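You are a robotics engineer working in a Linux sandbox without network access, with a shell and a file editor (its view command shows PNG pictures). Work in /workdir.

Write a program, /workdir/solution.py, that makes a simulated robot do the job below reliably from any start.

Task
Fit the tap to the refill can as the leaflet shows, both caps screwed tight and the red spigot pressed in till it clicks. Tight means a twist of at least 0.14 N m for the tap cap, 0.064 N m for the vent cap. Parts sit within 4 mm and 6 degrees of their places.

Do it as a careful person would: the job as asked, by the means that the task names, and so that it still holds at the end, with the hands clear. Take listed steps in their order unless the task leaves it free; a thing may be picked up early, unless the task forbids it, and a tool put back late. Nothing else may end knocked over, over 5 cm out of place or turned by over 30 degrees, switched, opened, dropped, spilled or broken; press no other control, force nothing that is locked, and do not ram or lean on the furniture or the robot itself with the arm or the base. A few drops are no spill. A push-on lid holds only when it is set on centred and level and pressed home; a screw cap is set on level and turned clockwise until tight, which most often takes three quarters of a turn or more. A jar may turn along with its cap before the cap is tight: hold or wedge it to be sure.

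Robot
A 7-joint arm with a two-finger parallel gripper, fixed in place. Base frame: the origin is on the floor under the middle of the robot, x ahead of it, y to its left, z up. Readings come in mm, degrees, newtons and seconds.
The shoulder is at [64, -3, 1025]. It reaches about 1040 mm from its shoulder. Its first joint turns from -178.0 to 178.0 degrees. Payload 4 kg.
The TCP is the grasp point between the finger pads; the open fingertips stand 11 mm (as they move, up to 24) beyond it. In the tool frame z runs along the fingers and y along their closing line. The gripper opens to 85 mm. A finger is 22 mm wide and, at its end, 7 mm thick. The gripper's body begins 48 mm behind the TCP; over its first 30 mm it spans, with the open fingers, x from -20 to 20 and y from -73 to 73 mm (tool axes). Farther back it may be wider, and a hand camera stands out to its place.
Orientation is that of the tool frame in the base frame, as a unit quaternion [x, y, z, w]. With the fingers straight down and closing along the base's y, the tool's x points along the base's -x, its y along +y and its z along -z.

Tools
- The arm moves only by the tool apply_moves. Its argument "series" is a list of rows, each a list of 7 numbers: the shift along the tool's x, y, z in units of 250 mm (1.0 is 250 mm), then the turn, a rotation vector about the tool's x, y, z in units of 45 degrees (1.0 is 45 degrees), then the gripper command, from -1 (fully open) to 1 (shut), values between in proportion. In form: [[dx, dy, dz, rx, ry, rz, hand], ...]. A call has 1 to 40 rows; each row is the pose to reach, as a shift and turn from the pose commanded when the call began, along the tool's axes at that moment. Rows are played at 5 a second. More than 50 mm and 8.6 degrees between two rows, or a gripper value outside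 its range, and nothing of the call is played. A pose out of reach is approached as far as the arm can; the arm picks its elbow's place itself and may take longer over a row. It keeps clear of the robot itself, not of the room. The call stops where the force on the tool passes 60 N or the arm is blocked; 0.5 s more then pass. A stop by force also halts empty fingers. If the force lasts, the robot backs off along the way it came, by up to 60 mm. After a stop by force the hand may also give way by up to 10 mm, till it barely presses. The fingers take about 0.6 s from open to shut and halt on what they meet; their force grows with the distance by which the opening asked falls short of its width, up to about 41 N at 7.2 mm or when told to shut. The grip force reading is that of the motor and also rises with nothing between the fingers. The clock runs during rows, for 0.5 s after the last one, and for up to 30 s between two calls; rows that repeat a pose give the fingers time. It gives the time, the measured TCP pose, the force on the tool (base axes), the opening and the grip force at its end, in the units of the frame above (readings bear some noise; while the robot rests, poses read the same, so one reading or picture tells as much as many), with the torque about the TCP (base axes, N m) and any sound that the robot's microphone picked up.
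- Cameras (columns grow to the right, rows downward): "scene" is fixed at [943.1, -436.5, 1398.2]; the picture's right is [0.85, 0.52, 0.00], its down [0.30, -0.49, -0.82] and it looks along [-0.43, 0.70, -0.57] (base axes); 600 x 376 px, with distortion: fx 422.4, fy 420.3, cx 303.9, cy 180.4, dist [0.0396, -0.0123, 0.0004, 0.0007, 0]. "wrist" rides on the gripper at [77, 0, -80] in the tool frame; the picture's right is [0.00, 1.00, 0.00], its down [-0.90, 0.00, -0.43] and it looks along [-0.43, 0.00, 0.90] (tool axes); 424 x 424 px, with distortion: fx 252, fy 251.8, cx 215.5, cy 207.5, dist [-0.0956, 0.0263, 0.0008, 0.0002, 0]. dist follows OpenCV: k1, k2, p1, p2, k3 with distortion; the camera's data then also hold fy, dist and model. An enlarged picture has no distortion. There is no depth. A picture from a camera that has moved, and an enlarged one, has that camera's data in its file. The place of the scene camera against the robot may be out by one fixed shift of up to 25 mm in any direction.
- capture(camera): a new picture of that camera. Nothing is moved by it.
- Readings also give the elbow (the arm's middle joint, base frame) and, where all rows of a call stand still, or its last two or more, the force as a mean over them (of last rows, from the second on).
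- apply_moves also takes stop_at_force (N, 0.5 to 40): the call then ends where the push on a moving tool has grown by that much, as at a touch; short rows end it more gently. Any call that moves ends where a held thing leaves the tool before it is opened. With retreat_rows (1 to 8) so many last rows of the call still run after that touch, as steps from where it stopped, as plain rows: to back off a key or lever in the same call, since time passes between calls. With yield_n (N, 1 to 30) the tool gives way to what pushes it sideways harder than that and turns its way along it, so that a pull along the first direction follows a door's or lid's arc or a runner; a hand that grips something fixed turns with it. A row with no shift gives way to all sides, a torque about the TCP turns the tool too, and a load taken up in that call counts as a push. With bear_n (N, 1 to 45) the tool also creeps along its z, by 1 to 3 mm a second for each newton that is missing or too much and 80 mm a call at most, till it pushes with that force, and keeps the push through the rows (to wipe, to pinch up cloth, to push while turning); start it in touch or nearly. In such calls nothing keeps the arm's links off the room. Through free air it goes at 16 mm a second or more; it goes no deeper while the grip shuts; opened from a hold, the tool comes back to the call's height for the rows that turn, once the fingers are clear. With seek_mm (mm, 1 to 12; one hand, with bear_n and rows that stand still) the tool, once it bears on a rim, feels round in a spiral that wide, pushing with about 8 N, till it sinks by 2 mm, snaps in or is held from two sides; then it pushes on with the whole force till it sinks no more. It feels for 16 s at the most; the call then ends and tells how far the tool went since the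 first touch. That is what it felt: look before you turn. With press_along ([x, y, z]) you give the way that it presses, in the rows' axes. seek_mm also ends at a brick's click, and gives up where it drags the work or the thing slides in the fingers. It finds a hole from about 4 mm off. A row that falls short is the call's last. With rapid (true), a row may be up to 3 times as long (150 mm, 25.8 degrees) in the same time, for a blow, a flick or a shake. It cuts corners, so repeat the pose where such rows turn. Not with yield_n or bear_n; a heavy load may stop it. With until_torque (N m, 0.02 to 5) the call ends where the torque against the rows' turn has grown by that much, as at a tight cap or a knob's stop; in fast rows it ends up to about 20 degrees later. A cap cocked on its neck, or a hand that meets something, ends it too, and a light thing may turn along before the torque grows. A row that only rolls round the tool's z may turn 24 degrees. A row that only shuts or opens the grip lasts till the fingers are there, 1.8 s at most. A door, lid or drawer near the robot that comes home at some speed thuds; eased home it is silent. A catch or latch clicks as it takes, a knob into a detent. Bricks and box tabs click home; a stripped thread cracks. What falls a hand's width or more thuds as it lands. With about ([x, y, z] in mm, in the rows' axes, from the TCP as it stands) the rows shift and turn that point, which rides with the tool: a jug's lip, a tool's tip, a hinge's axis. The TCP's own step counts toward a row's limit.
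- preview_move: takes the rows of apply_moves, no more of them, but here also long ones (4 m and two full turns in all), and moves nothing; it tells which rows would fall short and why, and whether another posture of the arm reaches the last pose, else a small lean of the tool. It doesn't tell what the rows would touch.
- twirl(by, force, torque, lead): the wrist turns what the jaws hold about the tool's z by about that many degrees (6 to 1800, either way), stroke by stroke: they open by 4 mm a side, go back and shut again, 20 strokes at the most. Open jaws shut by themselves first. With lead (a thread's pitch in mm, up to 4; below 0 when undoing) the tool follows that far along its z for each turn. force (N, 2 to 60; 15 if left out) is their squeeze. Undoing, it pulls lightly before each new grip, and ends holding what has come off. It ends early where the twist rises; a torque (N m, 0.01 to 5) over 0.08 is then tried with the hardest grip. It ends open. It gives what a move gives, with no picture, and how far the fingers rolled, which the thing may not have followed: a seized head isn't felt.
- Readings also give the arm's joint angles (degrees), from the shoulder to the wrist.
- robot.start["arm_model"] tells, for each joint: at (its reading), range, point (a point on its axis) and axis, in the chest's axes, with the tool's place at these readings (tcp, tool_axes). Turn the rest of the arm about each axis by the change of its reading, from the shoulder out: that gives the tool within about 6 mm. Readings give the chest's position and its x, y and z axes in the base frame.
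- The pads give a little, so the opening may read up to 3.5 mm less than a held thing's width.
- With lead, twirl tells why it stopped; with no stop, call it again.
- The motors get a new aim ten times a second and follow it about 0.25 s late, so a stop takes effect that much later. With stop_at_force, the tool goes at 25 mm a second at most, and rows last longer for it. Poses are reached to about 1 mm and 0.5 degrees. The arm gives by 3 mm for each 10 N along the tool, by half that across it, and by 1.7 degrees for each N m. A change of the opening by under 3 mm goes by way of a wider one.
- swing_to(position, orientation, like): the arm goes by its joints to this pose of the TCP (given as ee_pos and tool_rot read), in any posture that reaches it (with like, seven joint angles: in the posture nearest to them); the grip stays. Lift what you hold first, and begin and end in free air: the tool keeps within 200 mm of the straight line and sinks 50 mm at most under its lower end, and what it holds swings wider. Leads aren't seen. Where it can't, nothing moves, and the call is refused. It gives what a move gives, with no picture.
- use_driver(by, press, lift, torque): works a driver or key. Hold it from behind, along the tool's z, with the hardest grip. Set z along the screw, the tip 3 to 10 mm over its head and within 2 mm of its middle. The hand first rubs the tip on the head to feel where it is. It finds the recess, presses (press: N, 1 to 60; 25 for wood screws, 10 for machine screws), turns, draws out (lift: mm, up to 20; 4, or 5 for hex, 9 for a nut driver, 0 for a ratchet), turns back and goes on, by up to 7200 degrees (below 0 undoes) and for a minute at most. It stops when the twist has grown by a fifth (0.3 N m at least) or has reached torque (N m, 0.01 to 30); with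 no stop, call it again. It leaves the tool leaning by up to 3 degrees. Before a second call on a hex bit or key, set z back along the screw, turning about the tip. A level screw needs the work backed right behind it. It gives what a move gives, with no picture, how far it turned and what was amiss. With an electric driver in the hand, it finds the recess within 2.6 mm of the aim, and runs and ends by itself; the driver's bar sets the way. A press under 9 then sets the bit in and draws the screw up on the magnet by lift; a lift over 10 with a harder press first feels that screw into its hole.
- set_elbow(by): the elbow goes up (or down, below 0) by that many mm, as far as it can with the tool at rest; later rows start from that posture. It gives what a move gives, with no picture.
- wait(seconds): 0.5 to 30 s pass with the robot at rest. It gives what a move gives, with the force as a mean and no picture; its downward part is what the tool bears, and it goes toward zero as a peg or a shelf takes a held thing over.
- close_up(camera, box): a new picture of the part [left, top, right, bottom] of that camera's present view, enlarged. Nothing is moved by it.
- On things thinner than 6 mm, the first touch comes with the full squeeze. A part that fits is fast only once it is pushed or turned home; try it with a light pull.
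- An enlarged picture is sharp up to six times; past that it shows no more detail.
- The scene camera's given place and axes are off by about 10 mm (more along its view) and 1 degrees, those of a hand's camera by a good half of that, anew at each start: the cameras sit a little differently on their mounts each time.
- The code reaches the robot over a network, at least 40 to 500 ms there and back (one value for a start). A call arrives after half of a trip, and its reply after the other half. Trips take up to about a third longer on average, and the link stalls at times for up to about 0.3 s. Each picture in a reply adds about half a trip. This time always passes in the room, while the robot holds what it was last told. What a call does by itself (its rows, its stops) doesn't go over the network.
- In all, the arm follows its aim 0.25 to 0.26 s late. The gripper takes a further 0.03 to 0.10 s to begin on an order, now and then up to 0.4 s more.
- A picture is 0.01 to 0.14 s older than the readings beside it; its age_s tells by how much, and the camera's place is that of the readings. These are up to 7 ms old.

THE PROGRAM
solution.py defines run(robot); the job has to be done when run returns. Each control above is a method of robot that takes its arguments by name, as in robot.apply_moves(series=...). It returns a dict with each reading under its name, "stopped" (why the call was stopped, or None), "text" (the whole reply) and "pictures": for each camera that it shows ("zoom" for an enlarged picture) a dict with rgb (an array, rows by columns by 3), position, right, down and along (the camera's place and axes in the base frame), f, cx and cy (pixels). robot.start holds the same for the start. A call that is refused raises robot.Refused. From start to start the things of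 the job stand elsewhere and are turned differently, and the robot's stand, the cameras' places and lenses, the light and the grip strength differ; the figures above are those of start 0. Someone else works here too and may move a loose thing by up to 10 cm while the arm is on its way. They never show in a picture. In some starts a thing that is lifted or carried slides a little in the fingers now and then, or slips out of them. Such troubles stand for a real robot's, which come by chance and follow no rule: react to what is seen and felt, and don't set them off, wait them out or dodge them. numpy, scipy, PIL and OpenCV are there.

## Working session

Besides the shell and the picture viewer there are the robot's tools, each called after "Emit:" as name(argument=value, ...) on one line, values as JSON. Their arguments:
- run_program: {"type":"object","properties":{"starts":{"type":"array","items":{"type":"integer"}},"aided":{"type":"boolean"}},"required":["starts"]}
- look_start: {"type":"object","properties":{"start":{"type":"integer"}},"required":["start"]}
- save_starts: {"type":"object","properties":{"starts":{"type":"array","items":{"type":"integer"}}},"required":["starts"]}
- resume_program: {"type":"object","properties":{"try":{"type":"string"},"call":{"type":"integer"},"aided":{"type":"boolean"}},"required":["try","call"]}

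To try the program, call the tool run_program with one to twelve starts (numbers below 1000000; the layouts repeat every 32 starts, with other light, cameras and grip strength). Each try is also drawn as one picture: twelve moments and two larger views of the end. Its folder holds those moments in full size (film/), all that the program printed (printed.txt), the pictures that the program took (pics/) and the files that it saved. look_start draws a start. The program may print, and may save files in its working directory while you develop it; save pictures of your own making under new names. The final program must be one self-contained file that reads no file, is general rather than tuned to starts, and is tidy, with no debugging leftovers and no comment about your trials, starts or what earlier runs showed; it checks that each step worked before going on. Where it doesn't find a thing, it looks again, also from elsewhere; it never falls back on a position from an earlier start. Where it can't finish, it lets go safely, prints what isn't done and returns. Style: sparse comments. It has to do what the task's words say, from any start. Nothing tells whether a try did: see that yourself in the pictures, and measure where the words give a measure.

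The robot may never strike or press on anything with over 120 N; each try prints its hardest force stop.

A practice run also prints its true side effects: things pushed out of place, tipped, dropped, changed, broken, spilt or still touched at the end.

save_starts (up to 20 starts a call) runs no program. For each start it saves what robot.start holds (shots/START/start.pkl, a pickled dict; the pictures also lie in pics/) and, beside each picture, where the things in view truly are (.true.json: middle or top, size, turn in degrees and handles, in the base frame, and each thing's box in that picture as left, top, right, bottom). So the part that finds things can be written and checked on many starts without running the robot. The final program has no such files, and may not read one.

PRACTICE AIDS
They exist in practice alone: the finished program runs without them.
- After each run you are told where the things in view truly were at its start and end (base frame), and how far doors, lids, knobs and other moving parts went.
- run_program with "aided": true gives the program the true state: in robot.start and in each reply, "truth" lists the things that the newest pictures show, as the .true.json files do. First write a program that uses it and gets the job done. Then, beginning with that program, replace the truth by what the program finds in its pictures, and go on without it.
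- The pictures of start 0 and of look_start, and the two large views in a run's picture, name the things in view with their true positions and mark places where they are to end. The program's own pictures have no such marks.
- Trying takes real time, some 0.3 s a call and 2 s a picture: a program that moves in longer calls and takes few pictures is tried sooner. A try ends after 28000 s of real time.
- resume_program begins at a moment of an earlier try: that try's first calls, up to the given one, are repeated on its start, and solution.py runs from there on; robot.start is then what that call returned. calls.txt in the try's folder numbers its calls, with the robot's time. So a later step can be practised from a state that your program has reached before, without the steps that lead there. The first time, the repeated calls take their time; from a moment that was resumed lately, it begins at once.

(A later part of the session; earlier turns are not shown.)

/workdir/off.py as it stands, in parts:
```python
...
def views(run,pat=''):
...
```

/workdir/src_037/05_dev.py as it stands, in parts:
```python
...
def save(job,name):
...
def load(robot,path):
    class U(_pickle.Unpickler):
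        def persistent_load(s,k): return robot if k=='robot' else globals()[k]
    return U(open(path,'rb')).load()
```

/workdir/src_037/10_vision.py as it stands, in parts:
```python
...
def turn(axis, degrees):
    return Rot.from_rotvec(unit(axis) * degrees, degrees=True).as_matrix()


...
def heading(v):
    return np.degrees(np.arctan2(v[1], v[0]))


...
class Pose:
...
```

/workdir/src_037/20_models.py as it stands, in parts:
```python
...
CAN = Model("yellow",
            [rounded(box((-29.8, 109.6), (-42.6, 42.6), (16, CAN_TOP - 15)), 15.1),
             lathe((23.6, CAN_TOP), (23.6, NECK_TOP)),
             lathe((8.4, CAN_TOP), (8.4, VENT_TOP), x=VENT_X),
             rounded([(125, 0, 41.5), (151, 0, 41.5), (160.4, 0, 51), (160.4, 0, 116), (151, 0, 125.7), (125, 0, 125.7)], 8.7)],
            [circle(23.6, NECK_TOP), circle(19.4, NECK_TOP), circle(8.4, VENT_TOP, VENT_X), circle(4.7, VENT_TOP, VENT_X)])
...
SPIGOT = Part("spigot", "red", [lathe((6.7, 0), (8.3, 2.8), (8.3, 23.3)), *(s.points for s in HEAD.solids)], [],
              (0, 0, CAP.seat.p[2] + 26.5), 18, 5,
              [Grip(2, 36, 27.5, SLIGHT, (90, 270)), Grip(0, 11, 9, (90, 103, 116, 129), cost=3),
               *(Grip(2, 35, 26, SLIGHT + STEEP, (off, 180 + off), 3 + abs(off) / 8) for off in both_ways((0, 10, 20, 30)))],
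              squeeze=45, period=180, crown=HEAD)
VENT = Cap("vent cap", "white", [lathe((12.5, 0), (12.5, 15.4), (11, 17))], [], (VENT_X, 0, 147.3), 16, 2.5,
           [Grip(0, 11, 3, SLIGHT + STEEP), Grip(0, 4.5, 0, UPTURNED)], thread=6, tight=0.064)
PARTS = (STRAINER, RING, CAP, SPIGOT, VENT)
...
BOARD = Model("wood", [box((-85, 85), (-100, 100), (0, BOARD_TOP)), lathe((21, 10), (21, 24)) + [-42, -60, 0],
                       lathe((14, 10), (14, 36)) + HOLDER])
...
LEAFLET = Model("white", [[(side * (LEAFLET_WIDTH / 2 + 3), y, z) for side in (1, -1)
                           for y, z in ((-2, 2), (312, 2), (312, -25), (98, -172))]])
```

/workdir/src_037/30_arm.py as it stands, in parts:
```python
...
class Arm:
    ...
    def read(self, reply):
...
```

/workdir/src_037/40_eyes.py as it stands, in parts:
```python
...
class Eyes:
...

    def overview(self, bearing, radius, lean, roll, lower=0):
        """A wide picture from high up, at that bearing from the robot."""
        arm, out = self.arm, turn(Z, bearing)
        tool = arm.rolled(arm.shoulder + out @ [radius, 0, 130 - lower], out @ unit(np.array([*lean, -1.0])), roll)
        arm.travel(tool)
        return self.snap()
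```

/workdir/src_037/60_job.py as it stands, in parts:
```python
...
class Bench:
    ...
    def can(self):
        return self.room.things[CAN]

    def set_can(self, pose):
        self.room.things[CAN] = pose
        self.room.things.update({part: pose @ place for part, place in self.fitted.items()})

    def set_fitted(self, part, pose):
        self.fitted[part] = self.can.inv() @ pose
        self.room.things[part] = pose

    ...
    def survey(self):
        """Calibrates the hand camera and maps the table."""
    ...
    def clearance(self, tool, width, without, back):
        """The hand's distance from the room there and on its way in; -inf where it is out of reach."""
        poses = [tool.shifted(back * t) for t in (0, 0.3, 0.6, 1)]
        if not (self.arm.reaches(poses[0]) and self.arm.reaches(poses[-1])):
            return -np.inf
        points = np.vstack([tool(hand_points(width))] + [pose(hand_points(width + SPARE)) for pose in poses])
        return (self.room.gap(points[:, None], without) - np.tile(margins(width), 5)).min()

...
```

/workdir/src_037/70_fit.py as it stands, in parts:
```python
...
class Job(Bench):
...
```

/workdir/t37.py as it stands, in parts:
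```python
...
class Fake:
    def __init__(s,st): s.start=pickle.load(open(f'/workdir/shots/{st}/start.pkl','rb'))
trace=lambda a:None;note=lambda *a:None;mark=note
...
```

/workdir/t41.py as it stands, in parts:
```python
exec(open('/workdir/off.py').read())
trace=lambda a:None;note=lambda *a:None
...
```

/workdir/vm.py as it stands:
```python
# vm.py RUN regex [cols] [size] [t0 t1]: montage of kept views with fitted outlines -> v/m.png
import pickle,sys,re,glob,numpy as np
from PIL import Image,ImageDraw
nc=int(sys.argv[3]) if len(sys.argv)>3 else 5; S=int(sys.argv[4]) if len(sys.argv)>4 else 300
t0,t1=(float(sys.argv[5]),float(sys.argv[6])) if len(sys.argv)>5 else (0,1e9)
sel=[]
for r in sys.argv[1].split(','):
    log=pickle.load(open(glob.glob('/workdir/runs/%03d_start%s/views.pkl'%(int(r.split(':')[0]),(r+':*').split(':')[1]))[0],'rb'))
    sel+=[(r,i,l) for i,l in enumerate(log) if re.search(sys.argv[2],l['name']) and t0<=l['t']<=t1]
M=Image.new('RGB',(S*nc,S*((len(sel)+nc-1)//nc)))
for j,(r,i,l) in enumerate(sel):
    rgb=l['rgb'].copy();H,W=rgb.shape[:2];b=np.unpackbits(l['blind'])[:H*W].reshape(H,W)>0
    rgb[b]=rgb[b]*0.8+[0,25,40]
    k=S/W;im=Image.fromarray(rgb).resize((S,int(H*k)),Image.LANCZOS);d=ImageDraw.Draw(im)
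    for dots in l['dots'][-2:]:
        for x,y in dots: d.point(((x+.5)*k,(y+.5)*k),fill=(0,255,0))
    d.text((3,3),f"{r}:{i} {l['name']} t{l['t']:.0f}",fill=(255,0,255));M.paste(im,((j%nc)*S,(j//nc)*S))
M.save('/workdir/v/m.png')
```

```bash
cd /workdir && sed -n '1,30p;215,250p' runs/038_start129/notes.txt | cut -c1-220; echo; sed -n '1,25p;165,200p' runs/038_start139/notes.txt | cut -c1-220
```

```text
[0] travel 36 100.0 [ 577.73  -48.76 1154.8 ] -80
[10] !! ['follow', 'travel']  {'out of reach, approached as far as the arm can': 'row 1'}
[10] travel 8 100.0 [ 514.74  118.6  1104.8 ] -60
[13] travel 15 100.0 [ 487.82  295.39 1154.8 ] -10
[18] travel 14 100.0 [ 337.77  391.26 1114.8 ] 40
[22] travel 11 100.0 [ 149.9   491.65 1154.8 ] 90
[25] travel 10 100.0 [ 338.45  327.46 1094.8 ] 130
[28] travel 11 100.0 [ 568.58  181.32 1134.8 ] 100
[32] CAL 2055 1854 [-2.82 -3.52  1.24  2.47  2.15 -6.03] [0.11 0.24 0.18 0.19 0.09 0.12]
[32] can [447.94 422.9  739.18] 57.9 overlap 0.85
[32] leaflet 115 [814.61 296.97 739.18] -46.1 30.4
[32]   board 0.073 [738.97 185.4  739.18] 135.3
[32]   candidate strainer 0.94 [602.94 377.9  775.18]
[32]   candidate strainer 0.72 [240.44 775.4  765.18]
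[32]   candidate strainer 0.56 [490.44 302.9  765.18]
[32]   candidate sealing ring 0.9 [667.94 170.4  763.18]
[32]   candidate sealing ring 0.28 [1140.44   92.9   753.18]
[32]   candidate sealing ring 0.28 [620.44 400.4  743.18]
[32]   candidate tap cap 0.98 [572.94 282.9  765.18]
[32]   candidate tap cap 0.45 [915.44  10.4  765.18]
[32]   candidate tap cap 0.39 [965.44 -34.6  765.18]
[32]   candidate spigot 0.98 [777.94 122.9  769.18]
[32]   candidate spigot 0.17 [197.94 667.9  751.18]
[32]   candidate vent cap 0.89 [492.94 302.9  753.18]
[32]   candidate vent cap 0.72 [232.94 770.4  753.18]
[32]   candidate vent cap 0.7 [ 935.44 -244.6   763.18]
[32] travel 9 100.0 [ 465.31  395.12 1090.49] 96
[52] travel 12 100.0 [ 557.71  319.74 1027.  ] 70
[56] travel 13 100.0 [ 411.62  494.54 1088.29] 70
[60]   attune [ 0.19  0.07 -0.1  -0.19  0.77  0.11] [0.99, 0.88, 0.96]
[654] travel 16 88.1 [725.22 138.16 923.17] 2
[659] travel 13 100.0 [708.32  68.8  906.84] -11
[663] travel 28 100.0 [747.48 137.13 929.16] 132
[670]   recognise spigot [773.86 122.46 770.7 ] tilt 0.5 yaw 164 sup 0.94 ov 0.83 sh 0.85
[670]   attune [ 0.01  0.    0.   -0.   -0.   -0.04] [0.98, 0.9, 0.93]
[670]   holds 84 3.7
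[670] pick spigot lean 7 w 7 tool lean 7 roll -28
[670] travel 25 38.2 [768.98 124.15 831.48] -28
[682]   hover [0.2  0.05 0.  ] 1.0 0.76
[686]   gripped 8.0 37.9 [ 0.06  0.11 -0.04]
[688]   in hand [ 0.15 -0.19  0.17] [-0.55  0.81 -0.84] 1.0 0.95 0.62 8.0
[688] carry 9 [(37, 79), (34, 53), (40, 54), (37, 111), (34, 63), (35, 58), (34, 62), (35, 104)]
[694] !! INJECTED DROP spigot [646.   353.65 765.71] 1
[699] travel 9 70.8 [ 581.9   349.35 1089.79] 17
[702] travel 9 100.0 [ 664.18  196.2  1053.05] 9
[706] travel 16 100.0 [ 552.45  197.12 1037.79] 126
[711]   candidate spigot 0.99 [626.21 334.52 751.51]
[711] travel 9 100.0 [640.86 301.75 911.  ] 122
[715] travel 12 58.0 [675.44 206.04 839.8 ] 100
[719] travel 14 37.1 [593.58 367.44 908.28] 30
[724]   recognise spigot [627.37 337.78 754.6 ] tilt 68.1 yaw 43 sup 0.92 ov 0.96 sh 0.97
[724]   attune [ 0.    0.   -0.    0.   -0.03  0.03] [0.92, 0.99, 0.88]
[724]   holds 0 inf
[724] travel 9 34.7 [ 497.46  397.85 1089.84] 22
[755] travel 11 100.0 [ 384.63  476.49 1081.09] 33
[759] travel 7 100.0 [ 439.96  450.24 1097.27] 18
[762]   attune [-0.01 -0.03  0.   -0.12  0.03  0.05] [0.94, 0.93, 0.98]
[762] can [448.8  422.04 739.89] 57.76 sup [0.9, 0.92, 0.97]
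[762] make room None
[762] travel 9 37.8 [594.86 327.18 914.48] 13
[770] travel 11 84.2 [609.06 248.11 890.08] 12
[774] travel 28 33.4 [592.2  354.19 913.42] 133
[781]   recognise spigot [627.6  337.74 754.45] tilt 67.9 yaw 42 sup 0.95 ov 0.96 sh 0.97
[781]   attune [-0. -0.  0.  0.  0.  0.] [0.88, 0.99, 0.97]
[781]   holds 0 inf
[781] travel 22 29.2 [ 497.56  397.84 1090.22] 22

[0] travel 35 100.0 [ 578.76   32.95 1154.8 ] -80
[10] !! ['follow', 'travel']  {'out of reach, approached as far as the arm can': 'row 1'}
[10] travel 8 100.0 [ 490.38  188.41 1104.8 ] -60
[13] travel 15 100.0 [ 436.16  358.82 1154.8 ] -10
[17] travel 14 100.0 [ 272.98  430.06 1114.8 ] 40
[21] travel 11 100.0 [  71.73  499.86 1154.8 ] 90
[26] !! ['follow', 'travel']  {'out of reach, approached as far as the arm can': 'row 1'}
[26] travel 10 100.0 [ 283.62  367.16 1094.8 ] 130
[29] travel 11 100.0 [ 533.76  258.77 1134.8 ] 100
[32] CAL 1178 1072 [  0.57   3.14   6.66  -6.   -20.48   1.83] [0.15 0.29 0.22 0.23 0.12 0.15]
[32] can [353.67 514.11 740.26] 31.3 overlap 0.84
[32] leaflet 51 [751.45 363.27 740.26] -45.0 30.0
[32]   board 0.071 [673.94 250.96 740.26] 135.0
[32]   candidate strainer 0.97 [556.17 404.11 776.26]
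[32]   candidate strainer 0.67 [1051.17  311.61  776.26]
[32]   candidate strainer 0.38 [673.67 684.11 776.26]
[32]   candidate sealing ring 0.76 [603.67 239.11 764.26]
[32]   candidate sealing ring 0.29 [1051.17  -50.89  754.26]
[32]   candidate sealing ring 0.28 [946.17  11.61 744.26]
[32]   candidate tap cap 0.96 [821.17 199.11 766.26]
[32]   candidate tap cap 0.33 [871.17  44.11 766.26]
[32]   candidate tap cap 0.29 [958.67 -38.39 766.26]
[32]   candidate spigot 0.98 [706.17  99.11 770.26]
[32]   candidate vent cap 0.89 [771.17 311.61 754.26]
[32]   candidate vent cap 0.67 [1051.17  321.61  764.26]
[495] travel 18 100.0 [709.53  85.16 933.56] 90
[501] travel 10 100.0 [697.42 -30.93 869.69] 91
[504] travel 9 100.0 [663.12   3.3  896.12] 138
[508]   recognise spigot [709.81  98.85 760.82] tilt 0.6 yaw 67 sup 0.93 ov 0.96 sh 0.98
[508]   attune [-0.    0.    0.    0.   -0.    0.01] [0.83, 0.98, 0.98]
[508]   holds 111 1.2
[508] pick spigot lean 0 w 7 tool lean 1 roll 58
[508] travel 10 31.0 [709.93  99.49 820.12] 58
[517]   hover [0.27 0.42 0.  ] 0.98 0.47
[520]   gripped 7.8 43.5 [-0.1  -0.02  0.08]
[523]   in hand [ 0.26 -0.33  0.17] [0.69 1.36 0.05] 1.0 0.98 0.71 7.8
[523] carry 11 [(40, 89), (41, 79), (44, 111), (39, 84), (38, 75), (38, 75), (37, 77), (40, 84), (41, 89)]
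[533] !! INJECTED DROP spigot [657.57 248.48 799.95] 35
[537] travel 13 71.2 [ 624.48  228.69 1096.44] 78
[542] travel 14 100.0 [ 684.28   91.8  1056.32] 15
[547] travel 12 100.0 [ 526.69  131.61 1046.1 ] -8
[551]   candidate spigot 0.99 [616.3  205.71 769.8 ]
[551] travel 11 100.0 [603.84 198.24 933.07] 2
[556] travel 14 100.0 [554.07 212.73 921.28] 40
[560] travel 25 100.0 [574.92 161.04 921.99] -48
[567]   recognise spigot [617.35 205.49 764.92] tilt 68.7 yaw 48 sup 0.96 ov 0.96 sh 0.97
[567]   attune [0.   0.   0.01 0.02 0.01 0.01] [0.95, 0.99, 0.94]
[567]   holds 0 inf
[567] travel 15 100.0 [ 388.22  501.13 1098.48] -41
[600] travel 8 100.0 [ 401.66  441.15 1079.88] -55
[603] travel 11 100.0 [ 467.38  453.25 1069.98] -2
[607]   attune [ 0.01  0.01 -0.01  0.04 -0.02 -0.15] [0.91, 0.97, 0.9]
[607] can [353.62 515.75 739.89] 28.37 sup [0.89, 0.93, 0.85]
[607] make room None
[607] travel 11 100.0 [604.9  198.03 928.2 ] 2
[618] travel 14 100.0 [555.11 212.51 916.4 ] 39
[623] travel 25 100.0 [576.   160.82 917.12] -48
[629]   recognise spigot [617.49 205.43 765.  ] tilt 68.5 yaw 47 sup 0.95 ov 0.96 sh 0.97
[629]   attune [-0.    0.    0.    0.01 -0.    0.  ] [0.92, 0.97, 0.96]
[629]   holds 0 inf
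[629] travel 15 100.0 [ 388.06  501.16 1098.57] -41
```

```bash
cd /workdir && cat > t42.py <<'E'
exec(open('/workdir/off.py').read())
import sys
class Fake:
    def __init__(s,st): s.start=pickle.load(open(f'/workdir/shots/{st}/start.pkl','rb'))
trace=lambda a:None;note=lambda *a:None
for run,part in (('38:129',SPIGOT),('38:139',SPIGOT),('38:133',VENT)):
    st=int(run.split(':')[1]);allv=views(run)
    vs=[v for v in allv if 'overview' in v.name][:7];job=Job(Fake(st%32));job.sweep=lambda b:vs;job.measure_can=lambda:None
    job.survey();del job.sweep,job.measure_can
    marks=[m for v in allv for m in v.marks]
    pose=Pose(*[m for m in marks if m[0]==part.name][-1][1:]);can=Pose(*[m for m in marks if m[0]=='can'][-1][1:])
    room=job.room;i=PARTS.index(part);job.set_can(can);room.table=can.p[2]
    for q in PARTS[:i+1]: room.things.pop(q,None)
    for q in PARTS[:i]: job.set_fitted(q,job.can@q.seat)
    if not part.period: pose=Pose(pose.p,turn(Z,heading(pose.axis))@turn(Y,pose.tilt))
    job.robot.n=0;job.case=(i,pose);save(job,f'/tmp/case{st}')
    H=[h for h in part.holds if (pose.R@h.axis)[2]<-0.3]
    def best(): 
        return [(round(float(a),1),*b) for a,*b in sorted(((job.clearance(pose@h,h.width,[part],-(pose@h).axis*50),h.width,round(h.lean),round(180-(pose@h).tilt)) for h in H),reverse=True)[:3]]
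    print(run,pose(part.middle),pose.axis,pose.R[:,0],'all',best())
    full=dict(room.things);cl=room.clutter
    for name,drop in (('parts',PARTS[i+1:]),('can',[CAN,*PARTS[:i]]),('board',[BOARD]),('leaflet',[LEAFLET])):
        room.things={k:v for k,v in full.items() if k not in drop}
        print('  without',name,best())
    room.things=full;room.clutter=None;print('  without clutter',best());room.clutter=cl
    print('  clutter near',cl.data[np.linalg.norm(cl.data-pose.p,axis=1)<120][:5] if cl else None)
    del allv,vs
E
python3 t42.py
```

```text
38:129 [627.56 337.85 754.42] [-0.68 -0.63  0.38] [0.28 0.25 0.93] all [(-7.2, 32, 54, 53), (-7.2, 32, 54, 53), (-7.8, 32, 45, 54)]
  without parts [(-7.2, 32, 54, 53), (-7.2, 32, 54, 53), (-7.8, 32, 45, 54)]
  without can [(-7.0, 32, 54, 53), (-7.0, 32, 54, 53), (-7.2, 32, 54, 53)]
  without board [(-7.0, 32, 54, 53), (-7.0, 32, 54, 53), (-7.8, 32, 45, 54)]
  without leaflet [(-7.2, 32, 54, 53), (-7.2, 32, 54, 53), (-7.8, 32, 45, 54)]
  without clutter [(-7.2, 32, 54, 53), (-7.2, 32, 54, 53), (-7.8, 32, 45, 54)]
  clutter near []
38:139 [617.39 205.29 764.83] [-0.63 -0.68  0.36] [0.24 0.27 0.93] all [(-2.5, 42, 90, 26), (-2.5, 42, 90, 26), (-3.8, 32, 54, 53)]
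  without parts [(-2.5, 42, 90, 26), (-2.5, 42, 90, 26), (-3.8, 32, 54, 53)]
  without can [(-2.5, 42, 90, 26), (-2.5, 42, 90, 26), (-3.8, 32, 54, 53)]
  without board [(10.2, 17, 90, 26), (7.6, 42, 90, 26), (7.6, 42, 90, 26)]
  without leaflet [(-2.5, 42, 90, 26), (-2.5, 42, 90, 26), (-3.8, 32, 54, 53)]
  without clutter [(-2.5, 42, 90, 26), (-2.5, 42, 90, 26), (-3.8, 32, 54, 53)]
  clutter near []
38:133 [647.73 315.74 752.55] [-0.97 -0.25  0.03] [-0.03 -0.01 -1.  ] all [(-2.2, 25, 72, 22), (-5.8, 25, 72, 16), (-5.9, 25, 81, 31)]
  without parts [(-2.2, 25, 72, 22), (-5.8, 25, 72, 16), (-5.9, 25, 81, 31)]
  without can [(-2.2, 25, 72, 22), (-4.5, 25, 45, 45), (-5.0, 25, 63, 25)]
  without board [(-2.2, 25, 72, 22), (-5.8, 25, 72, 16), (-5.9, 25, 81, 31)]
  without leaflet [(8.4, 17, 90, 2), (8.4, 17, 90, 2), (6.6, 25, 90, 2)]
  without clutter [(-2.2, 25, 72, 22), (-5.8, 25, 72, 16), (-5.9, 25, 81, 31)]
  clutter near []
```

```bash
cd /workdir && cat src/70_fit.py
```

```text
# ---------------------------------------------------------------- the job

def seats_at(pose, period=0):
    """A seat in all its turns, each with a cost for how far that turn shows."""
    return {seat: period and min(abs(wrap(seat.yaw - pose.yaw, period)) / 2.5, 12) for seat in spun(pose)}


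class Job(Bench):
    def over_neck(self, direction, height, width):
        """The tool's pose over the big neck with its fingertips at that height, closing along about that heading."""
        for lean, aside, half in itertools.product(both_ways(SLIGHT), (0, 20, -20, 45, -45, 90), (0, 180)):
            tool = Pose(self.can.p) @ grasp(height + 4, height, width, direction + aside + half, lean)
            if self.clearance(tool, 50, [*NECKS, *self.fitted], Z * 40) > 2:
                return tool
        raise Trouble("the neck is out of reach")

    def centre_on_neck(self, direction):
        """Closes the fingers lightly round the neck's rim, which lines up what lies on it."""
        arm, tool = self.arm, self.over_neck(direction, NECK_TOP - 3, 47)
        arm.preset(62)
        if not arm.settle(tool.shifted(Z * 25)):
            return
        if arm.line(tool, step=5, stop_at_force=4):
            arm.grip(44)
            note("  centred", arm.width, arm.force)  # DEV
            arm.grip(62)
        arm.line(tool.shifted(Z * 25), step=15)

    def pat_ring(self, direction):
        arm, tool = self.arm, self.over_neck(direction, RING.seat.p[2] + RING.height, 36)
        arm.preset(36)
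        if arm.settle(tool.shifted(Z * 12)):
            arm.line(tool.shifted(-3 * Z), step=2, stop_at_force=5)
            note("  patted", arm.pose.p - tool.p, arm.force)  # DEV
            arm.rise(25)

    def fit_strainer(self):
        for _ in range(4):
            self.fetch(STRAINER, seats_at(STRAINER.seat))
            self.release()
            for tries in range(3):
                place = self.examine(STRAINER, self.can @ STRAINER.seat)
                if place is None or place.tilt > 3 or abs(place.p[2] - STRAINER.seat.p[2]) > 2.5:
                    break
                off = place(FLANGE.middle)[:2]
                if np.linalg.norm(off) < (1.0, 1.2, 2.5)[tries]:
                    return
                self.centre_on_neck(heading(off) + self.can.yaw)
        raise Trouble("the strainer does not sit in the neck")

    def fit_ring(self):
        for _ in range(4):
            collar = self.fitted[STRAINER](Z * STRAINER.height) * [1, 1, 0]
            seat = self.fetch(RING, seats_at(RING.seat.shifted(collar)))
            self.release()
            for tries in range(4):
                place = self.examine(RING, self.can @ seat)
                off = np.linalg.norm(place.p[:2]) if place else np.inf
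                flat = off < 6 and place.tilt < 2 and place.p[2] < RING.seat.p[2] + 0.9
                if flat and off < (1.6, 2, 3, 3)[tries]:
                    return
                if off > 6 or tries == 3:
                    break
                direction = self.can.yaw + heading(place.p if flat else place.axis)
                self.centre_on_neck(direction)
                if not flat:
                    self.pat_ring(direction)
        raise Trouble("the sealing ring does not sit on the strainer")

    def on_neck(self, cap):
        """The held cap's place on the can, as the hand tells it."""
        place = self.can.inv() @ self.arm.carried
        return Pose([*cap.seat.p[:2], place.p[2]], turn(Z, place.yaw))

    def free_turn(self, cap):
        """How far the hand can turn the held cap clockwise."""
        if not (self.arm.load and self.arm.holds()) or self.arm.hold.lean > 40:
            return 0
        place, hold = self.can.inv() @ self.arm.carried, self.arm.hold
        return next((by - 5 for by in range(5, 330, 5)
                     if self.seat_cost(cap, hold, place.turned(turn(Z, -by))) == np.inf), 325)

    def twist(self):
        """The torque that the hand puts on the held cap, clockwise."""
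        arm = self.arm
        return arm.torque[2] + np.cross(arm.pose.p - arm.carried.p, arm.force)[2] / 1000

    def roll_cap(self, by, step, press, **options):
        """Turns the held cap clockwise while bearing on it; gives how far it went."""
        arm, start = self.arm, self.arm.pose
        n = int(np.ceil(by / step))
        for first in range(0, n, 38):
            axis = (arm.aim @ arm.load[1]).p
            steps = np.arange(1, min(n - first, 38) + 1) * by / n
            poses = [arm.aim.turned(turn(Z, -a), axis) for a in steps]
            if press:
                poses.append(poses[-1])
                options.update(bear_n=press, press_along=(-Z @ arm.aim.R).tolist())
            if not arm.play(poses, **options):
                break
        went = (heading(start.R[:, 1]) - heading(arm.pose.R[:, 1]) + 15) % 360 - 15
        note("  rolled", round(went), "of", round(by), (self.can.inv() @ arm.carried).p, "yaw", round((self.can.inv() @ arm.carried).yaw), "T", round(self.twist(), 2), arm.force, arm.width, "J", arm.joints[[2, 6]], "STOP" if arm.stopped else "")  # DEV
        return went

    def let_go(self, cap):
        if self.arm.load:
            place = self.on_neck(cap)
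            self.release(cap.height + 8)
            self.set_fitted(cap, self.can @ place.shifted(Z * max(0, cap.seat.p[2] - place.p[2])))

    def turning_hold(self, cap, place):
        """The hold from which the hand can turn the cap farthest, or None."""
        best, grip = (0, None), cap.grips[0]
        for lean in both_ways(SLIGHT):
            holds = [grasp(grip.pinch, grip.lowest, cap.hold(grip, 0, 0).width, spin, lean) for spin in range(0, 360, 6)]
            fits = [self.seat_cost(cap, hold, place) < np.inf for hold in holds]
            for k, hold in enumerate(holds):
                run = 6 * next((n for n in range(50) if not fits[k - n]), 50) - 6
                merit = run * (1 - abs(lean) / 60)
                if merit > best[0] and fits[(k + 1) % 60] and cap.hold(grip, 6 * k, lean):
                    best = merit, hold
            if best[0] > 90:
                break
        return best[1]

    def regrip(self, cap):
        """Lets go of a cap on its neck and takes it anew; tells whether that worked."""
        arm = self.arm
        self.let_go(cap)
        for attempt in range(2):
            if attempt:
                self.measure_can()
                if not self.examine(cap, self.room.things[cap]):
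                    return False
            place = self.fitted[cap]
            off = place.p - cap.seat.p
            if np.linalg.norm(off[:2]) > 5 or off[2] > cap.thread + 4.5 or place.tilt > 15:
                return False
            place = Pose([*cap.seat.p[:2], place.p[2]], turn(Z, place.yaw))
            hold = self.turning_hold(cap, place)
            if hold is None:
                raise Trouble(f"the hand cannot turn the {cap.name}")
            above = (self.can @ place @ hold).shifted(Z * (cap.height + 8))
            arm.preset(hold.width + SPARE)
            if not (arm.travel(above) and arm.settle(above)):
                continue
            can = self.sight(CAN)
            if can and np.linalg.norm(can(place.p) - self.can(place.p)) < 4:
                self.set_can(can)
            elif attempt == 0:
                continue
            view = self.eyes.snap((self.can @ place)(cap.middle), cap.radius + 14)
            seen = refine(cap, self.can @ place, [view], UPRIGHT[[2, 3]])
            mark([view], cap, seen)  # DEV
            note("  regrip lean", round(hold.lean), self.can.local(seen.p) - place.p, round(wrap(seen.yaw - self.can.yaw - place.yaw), 1), round(support(cap, seen, [view]), 2), round(share(cap, seen, [view]), 2))  # DEV
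            check = fit(cap, seen, [view], FINE, SLIDE[:2])
            note("   check", check.p - seen.p, round(support(cap, check, [view]), 2))  # DEV
            if not (shows(cap, check, [view], 0.75) and np.linalg.norm(check.p - (self.can @ place).p) < 5):
                if attempt == 0:
                    continue
                seen = self.can @ place
            tool = Pose(seen.p, self.can.R @ place.R) @ hold
            arm.settle(Pose([*tool.p[:2], arm.aim.p[2] - 3], tool.R))
            if arm.line(tool, step=8, stop_at_force=6) or arm.pose.p[2] - tool.p[2] < 3:
                arm.grip(0)
                del self.fitted[cap], self.room.things[cap]
                arm.load = cap, arm.pose.inv() @ seen
                return arm.holds() and -3.6 < arm.width - hold.width < 1.6
            arm.line(above, step=15)
        return False

    def can_turned(self):
        """How far the can has turned along since it was last sighted."""
        before = self.can.yaw
        self.set_can(self.sight(CAN) or self.can)
        return wrap(before - self.can.yaw)

    def tighten_cap(self):
        """Turns on in small steps, holding the can down through the cap, till the twist is well over tight."""
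        press, twists = 18, []
        for step in range(1, 37):
            if self.free_turn(CAP) < 5 and not self.regrip(CAP):
                return False
            self.roll_cap(3, 1.5, press)
            twists.append(self.twist() / CAP.tight)
            if twists[-1] > 4 or step > 1 and min(twists[-2:]) > 2.5:
                return True
            if step % 4 == 0:
                if self.can_turned() > 4:
                    if np.median(twists[-4:]) > 2:
                        return True
                    press = min(press + 8, 34)
                elif max(twists[-4:]) < 0.7:
                    return False
        return False

    def tighten_vent(self):
        """Turns on till the pads slip round the small cap, and ends while they push it clockwise."""
        twists = []
        for step in range(1, 41):
            if self.free_turn(VENT) < 10 and not self.regrip(VENT):
                return False
            self.roll_cap(6, 3, 0)
            twists.append(self.twist() / VENT.tight)
            firm = np.flatnonzero(np.array(twists) > 1.7)
            if twists[-1] > 1.7 and len(firm) >= 4 and (np.ptp(firm) >= 8 or self.can_turned() > 4):
                return True
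            if step >= 6 and max(twists[-6:]) < 1:
                return False
        return False

    def drive(self, cap):
        """Screws on a cap that stands on its neck; tells whether it came tight."""
        arm, turned, stalls = self.arm, 0, 0
        while turned < 360 * cap.thread / cap.PITCH + 540 and stalls < 5:
            if self.free_turn(cap) < 10 and not self.regrip(cap):
                return False
            left = 360 * (self.on_neck(cap).p[2] - cap.seat.p[2] - 1) / cap.PITCH
            went = self.roll_cap(max(min(self.free_turn(cap), max(left, 36)), 5), 4, 8 if left > 36 else 12,
                                 until_torque=cap.tight + 0.07)
            turned += went
            height = self.on_neck(cap).p[2] - cap.seat.p[2]
            if not arm.holds() or turned > 450 and height > cap.thread - 1.5:
                return False
            if arm.stopped or left <= 36 and self.can_turned() > 4:
                stalls += 1
                if height < 3 and (self.tighten_cap() if cap is CAP else self.tighten_vent()):
                    note("TURNED", turned)  # DEV
                    return True
                self.let_go(cap)
            elif went < 3:
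                stalls += 1
                self.let_go(cap)
        return False

    def screw(self, cap):
        # The cap is set on turned back by what its thread takes, so that it ends as the leaflet shows.
        seats = seats_at(cap.seat @ Pose(Z * cap.thread, turn(Z, 360 * cap.thread / cap.PITCH)), cap.period)
        place = None
        self.measure_can()
        for _ in range(4):
            if place is None or place.tilt > 4 or place.p[2] > cap.seat.p[2] + cap.thread - 1.5:
                self.fetch(cap, seats, fussy=True)
                self.arm.grip(0)
            tight = self.drive(cap)
            self.let_go(cap)
            self.measure_can()
            place = self.examine(cap, self.room.things[cap])
            if tight and place and place.tilt < 4 and np.linalg.norm(place.p - cap.seat.p) < 2:
                return
        raise Trouble(f"the {cap.name} does not come tight")

    def clicked(self):
        return "click" in self.arm.heard or "snap" in self.arm.heard

    def fit_spigot(self):
        arm, fast = self.arm, False
        for tries in range(5):
            cap = self.fitted[CAP]
            home = Pose(cap(SPIGOT.seat.p - CAP.seat.p), turn(Z, cap.yaw))
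            seats = seats_at(home.shifted(14 * Z), SPIGOT.period)
            arm.heard = ""
            seat = self.fetch(SPIGOT, seats)
            # With its wing well across, it is left standing loosely in the bore and taken anew.
            if seats[seat] < 4 or tries:
                self.lower(self.can @ seat.shifted(-14 * Z))
                for force in (15, 25, 35):
                    if arm.holds() and not fast:
                        self.press(force)
                        fast = self.clicked()
                if arm.holds() and not fast:
                    light_pull = float(np.clip(arm.force[2] + 4, 4, 40))
                    fast = not arm.line(arm.aim.shifted(Z * 14), step=1, stop_at_force=light_pull)
            self.release()
            place = self.examine(SPIGOT, self.can @ seat.shifted(-14 * Z))
            if (fast or self.clicked()) and place and place.tilt < 4 and np.linalg.norm((place.p - home.p) * [0.5, 0.5, 1]) < 2:
                return
            fast = False
        raise Trouble("the spigot does not click in")

    def withdraw(self):
        """Lets go of what is held and takes the hand clear."""
        arm = self.arm
        if arm.load and arm.holds():
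            part = arm.load[0]
            off = self.can.local(arm.carried.p) - part.seat.p
            self.release(60) if np.linalg.norm(off[:2]) < 4 and off[2] < 12 else self.put_down()
        arm.load = None
        arm.preset(85)
        arm.travel(self.home)
```

```bash
cd /workdir && grep -n -i "INJECTED\|candidate strainer\|recognise" runs/038_start131/notes.txt | cut -c1-150 | head -80; cat src/40_eyes.py
```

```text
12:[29]   candidate strainer 0.97 [479.26 271.67 775.91]
13:[29]   candidate strainer 0.61 [ 634.26 -128.33  765.91]
14:[29]   candidate strainer 0.49 [479.26 431.67 765.91]
33:[76]   recognise strainer [483.23 273.05 760.11] tilt 0.3 yaw -4 sup 0.95 ov 0.94 sh 0.95
42:[98] !! INJECTED DROP strainer [355.9  396.22 941.34] 45
47:[117]   candidate strainer 0.64 [532.06 629.05 765.97]
48:[117]   candidate strainer 0.52 [479.56 431.55 765.97]
49:[117]   candidate strainer 0.44 [582.06 586.55 775.97]
53:[134]   recognise strainer [544.44 645.03 803.59] tilt 157.7 yaw 113 sup 0.2 ov 0.69 sh 0.98
57:[160]   recognise strainer [478.99 432.6  768.52] tilt 1.2 yaw -6 sup 0.18 ov 0.27 sh 0.28
61:[180]   recognise strainer [594.97 604.95 773.36] tilt 88.7 yaw -3 sup 0.23 ov 0.57 sh 0.96
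66:[204]   candidate strainer 0.55 [539.56 626.55 765.97]
67:[204]   candidate strainer 0.5 [479.56 431.55 765.97]
68:[204]   candidate strainer 0.44 [582.06 586.55 775.97]
73:[219]   recognise strainer [560.49 637.76 779.52] tilt 1.7 yaw -24 sup 0.19 ov 0.68 sh 0.97
77:[240]   recognise strainer [474.38 429.44 759.08] tilt 176.8 yaw 171 sup 0.21 ov 0.32 sh 0.32
81:[258]   recognise strainer [584.98 609.66 820.07] tilt 76.0 yaw 20 sup 0.23 ov 0.7 sh 0.97
89:[296]   candidate strainer 0.54 [ 624.56 -120.95  765.97]
90:[296]   candidate strainer 0.49 [479.56 431.55 765.97]
91:[296]   candidate strainer 0.36 [134.56 674.05 765.97]
95:[311]   recognise strainer [ 607.73 -138.17  732.64] tilt 154.1 yaw -14 sup 0.37 ov 0.61 sh 0.99
99:[338]   recognise strainer [125.67 664.44 781.13] tilt 170.7 yaw -167 sup 0.46 ov 0.53 sh 0.67
108:[380]   candidate strainer 0.51 [477.06 431.55 765.97]
109:[380]   candidate strainer 0.4 [277.06 554.05 765.97]
110:[380]   candidate strainer 0.4 [134.56 674.05 765.97]
114:[395]   recognise strainer [267.95 550.75 760.7 ] tilt 89.7 yaw -11 sup 0.43 ov 0.57 sh 0.88
118:[418]   recognise strainer [122.97 661.74 779.94] tilt 166.2 yaw 85 sup 0.45 ov 0.52 sh 0.69
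133:[466]   candidate strainer 0.53 [477.06 434.05 765.97]
134:[466]   candidate strainer 0.49 [972.06 164.05 775.97]
135:[466]   candidate strainer 0.4 [274.56 554.05 765.97]
139:[484]   recognise strainer [1002.37  196.85  768.45] tilt 101.8 yaw -4 sup 0.19 ov 0.62 sh 1.0
143:[515]   recognise strainer [274.89 556.01 759.67] tilt 179.2 yaw -87 sup 0.44 ov 0.61 sh 0.9


# ---------------------------------------------------------------- looking

def grown(mask, pixels):
    return cv2.distanceTransform((~mask).astype(np.uint8), cv2.DIST_L2, 3) <= pixels


def largest_blob(view, colour):
    """The middle and area of the largest patch of that colour, and whether all of it is in view."""
    count, labels, stats, middles = cv2.connectedComponentsWithStats((view.shade(colour) > 0.5).astype(np.uint8))
    if count < 2:
        return None, 0, False
    k = 1 + stats[1:, cv2.CC_STAT_AREA].argmax()
    rim = grown(labels == k, 3)
    whole = not (rim & view.blind).any() and not rim[[0, -1]].any() and not rim[:, [0, -1]].any()
    return middles[k], stats[k, cv2.CC_STAT_AREA], whole


def guess_can(views):
    """Roughly where the can is, from the size of the largest yellow patch."""
    best = None
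    for view in views:
        middle, area, _ = largest_blob(view, "yellow")
        size = np.sqrt(area) / view.f
        if size > 0.07 and (best is None or size > best[0]):
            best = size, view.pose(view.rays(middle) * 165 / size)


class Eyes:
    """The hand camera."""
    SIGHT = unit(np.array([0, -0.28, 1]))

    def __init__(self, robot, arm, room):
        self.robot, self.arm, self.room = robot, arm, room
        self.lens = robot.start["pictures"]["wrist"]
        self.given = arm.pose.inv() @ View(self.lens).given
        self.mount, self.known = Pose(), np.diag([3.6, 3.6, 1.4, 0.3, 0.3, 0.2])

    def attune(self, model, pose, views):
        """Refines the camera's place along with a thing's pose in pictures from three sides; gives that pose."""
        def remount(mount):
            for view in views:
                view.pose = view.given @ mount

        mount, better, moved = self.mount, pose, np.zeros(6)
        for reach, by_colour in FINE:
            remount(mount)
            step, known = robust_step(misses(model, better, views, reach, by_colour), np.eye(12), reach,
                                      block_diag(0.15 * ANY, self.known), np.r_[np.zeros(6), self.known @ moved])
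            moved += step[6:]
            mount, better = mount @ nudge(step[6:]), stepped(model, better, step)
        remount(mount)
        note("  attune", moved, [round(support(model, better, [view]), 2) for view in views])  # DEV
        if len(views) < 3 or min(support(model, better, [view]) for view in views) < 0.7:
            remount(self.mount)
            return pose
        self.mount, self.known = mount, np.linalg.inv(np.linalg.inv(known)[6:, 6:])
        return better

    def snap(self, point=None, radius=None, at_load=False):
        """A picture of the whole view, or an enlarged one of a ball round a point."""
        rows, columns = self.lens["rgb"].shape[:2]
        corner, side = np.zeros(2), min(rows, columns)
        if radius:
            v = (self.arm.pose @ self.given @ self.mount).local(point)
            xy, depth = v[:2] / max(v[2], 20), max(v[2], 20)
            xy = xy * (1 + self.lens["dist"][0] * min(xy @ xy, 1))
            side = np.clip(2 * radius * self.lens["f"] / depth, 70, side)
            corner = np.clip(xy * self.lens["f"] + [self.lens["cx"], self.lens["cy"]] - side / 2, 0, [columns - side, rows - side])
        reply = self.robot.close_up(camera="wrist", box=[int(c) for c in (*corner, *(corner + side))])
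        view = View(reply["pictures"]["zoom"])
        view.tool = Pose(self.arm.pose.p, view.given.R @ self.given.R.T)
        view.given = view.tool @ self.given
        view.pose = view.given @ self.mount
        hand = Model("black", [*finger_bodies(self.arm.width), lathe((40, -75), (40, -67))])
        margin = 1.3 if self.mount.p.any() else 9
        view.blind = grown(hand.mask(view.tool, view), margin * view.f / 110)
        if self.arm.load and not at_load:
            part, held = self.arm.load
            view.blind |= grown(part.mask(view.tool @ held, view), 4 * view.f / 110)
        keep(_sys._getframe(1).f_code.co_name + "<" + _sys._getframe(2).f_code.co_name, view)  # DEV
        return view

    def viewpoint(self, point, distance, elevations, unlike=(), subject=None):
        """A nearby, clear pose of the tool that looks at the point, from another side than before."""
        arm, options = self.arm, []
        camera = (self.given @ self.mount).inv()
        for bearing, elevation in itertools.product(range(0, 360, 20), elevations):
            back = turn(Z, bearing) @ turn(Y, -elevation) @ X
            apart = min([angle(back, v.pose.p - point) for v in unlike], default=90)
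            for spin in range(0, 360, 30):
                tool = Pose(point + back * distance, turn(back, spin) @ shortest_turn(self.SIGHT, -back)) @ camera
                if arm.reaches(tool, 140, 40):
                    cost = (abs(arm.roll(tool) - arm.joints[6]) / 150 + np.linalg.norm(tool.p - arm.pose.p) / 400
                            + max(0, 42 - apart) / 5 + angle(tool.axis, -Z) / 60)
                    options.append((cost, len(options), tool, back))
        points = arm.points()
        for _, _, tool, back in sorted(options):
            sight = point + back * np.arange(45, distance, 15)[:, None]
            if self.room.gap(tool(points)) > 30 and self.room.gap(sight, [subject], table=False) > 18:
                return tool
        return None

    def look(self, point, radius, count, distance=240, elevations=(55, 65, 75), subject=None, before=()):
        """Enlarged pictures of a place from several sides."""
        views = []
        for _ in range(count):
            for far, angles in ((distance, elevations), (distance + 70, range(35, 90, 10))):
                tool = self.viewpoint(point, far, angles, [*before, *views], subject)
                if tool:
                    self.arm.travel(tool)
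                    views.append(self.snap(point, radius))
                    break
        return views

    def overview(self, bearing, radius, lean, roll, lower=0):
        """A wide picture from high up, at that bearing from the robot."""
        arm, out = self.arm, turn(Z, bearing)
        tool = arm.rolled(arm.shoulder + out @ [radius, 0, 130 - lower], out @ unit(np.array([*lean, -1.0])), roll)
        arm.travel(tool)
        return self.snap()
```

```bash
cd /workdir && python3 vm.py 38:131 'look<study' 3 330 385 398; cp v/m.png v/m1.png; python3 vm.py 38:131 'look<study' 3 330 500 520; python3 -c "
from PIL import Image
a=Image.open('/workdir/v/m1.png');b=Image.open('/workdir/v/m.png');M=Image.new('RGB',(max(a.width,b.width),a.height+b.height));M.paste(a,(0,0));M.paste(b,(0,a.height));M.save('/workdir/v/m.png')"
```

```text
(no output)
```

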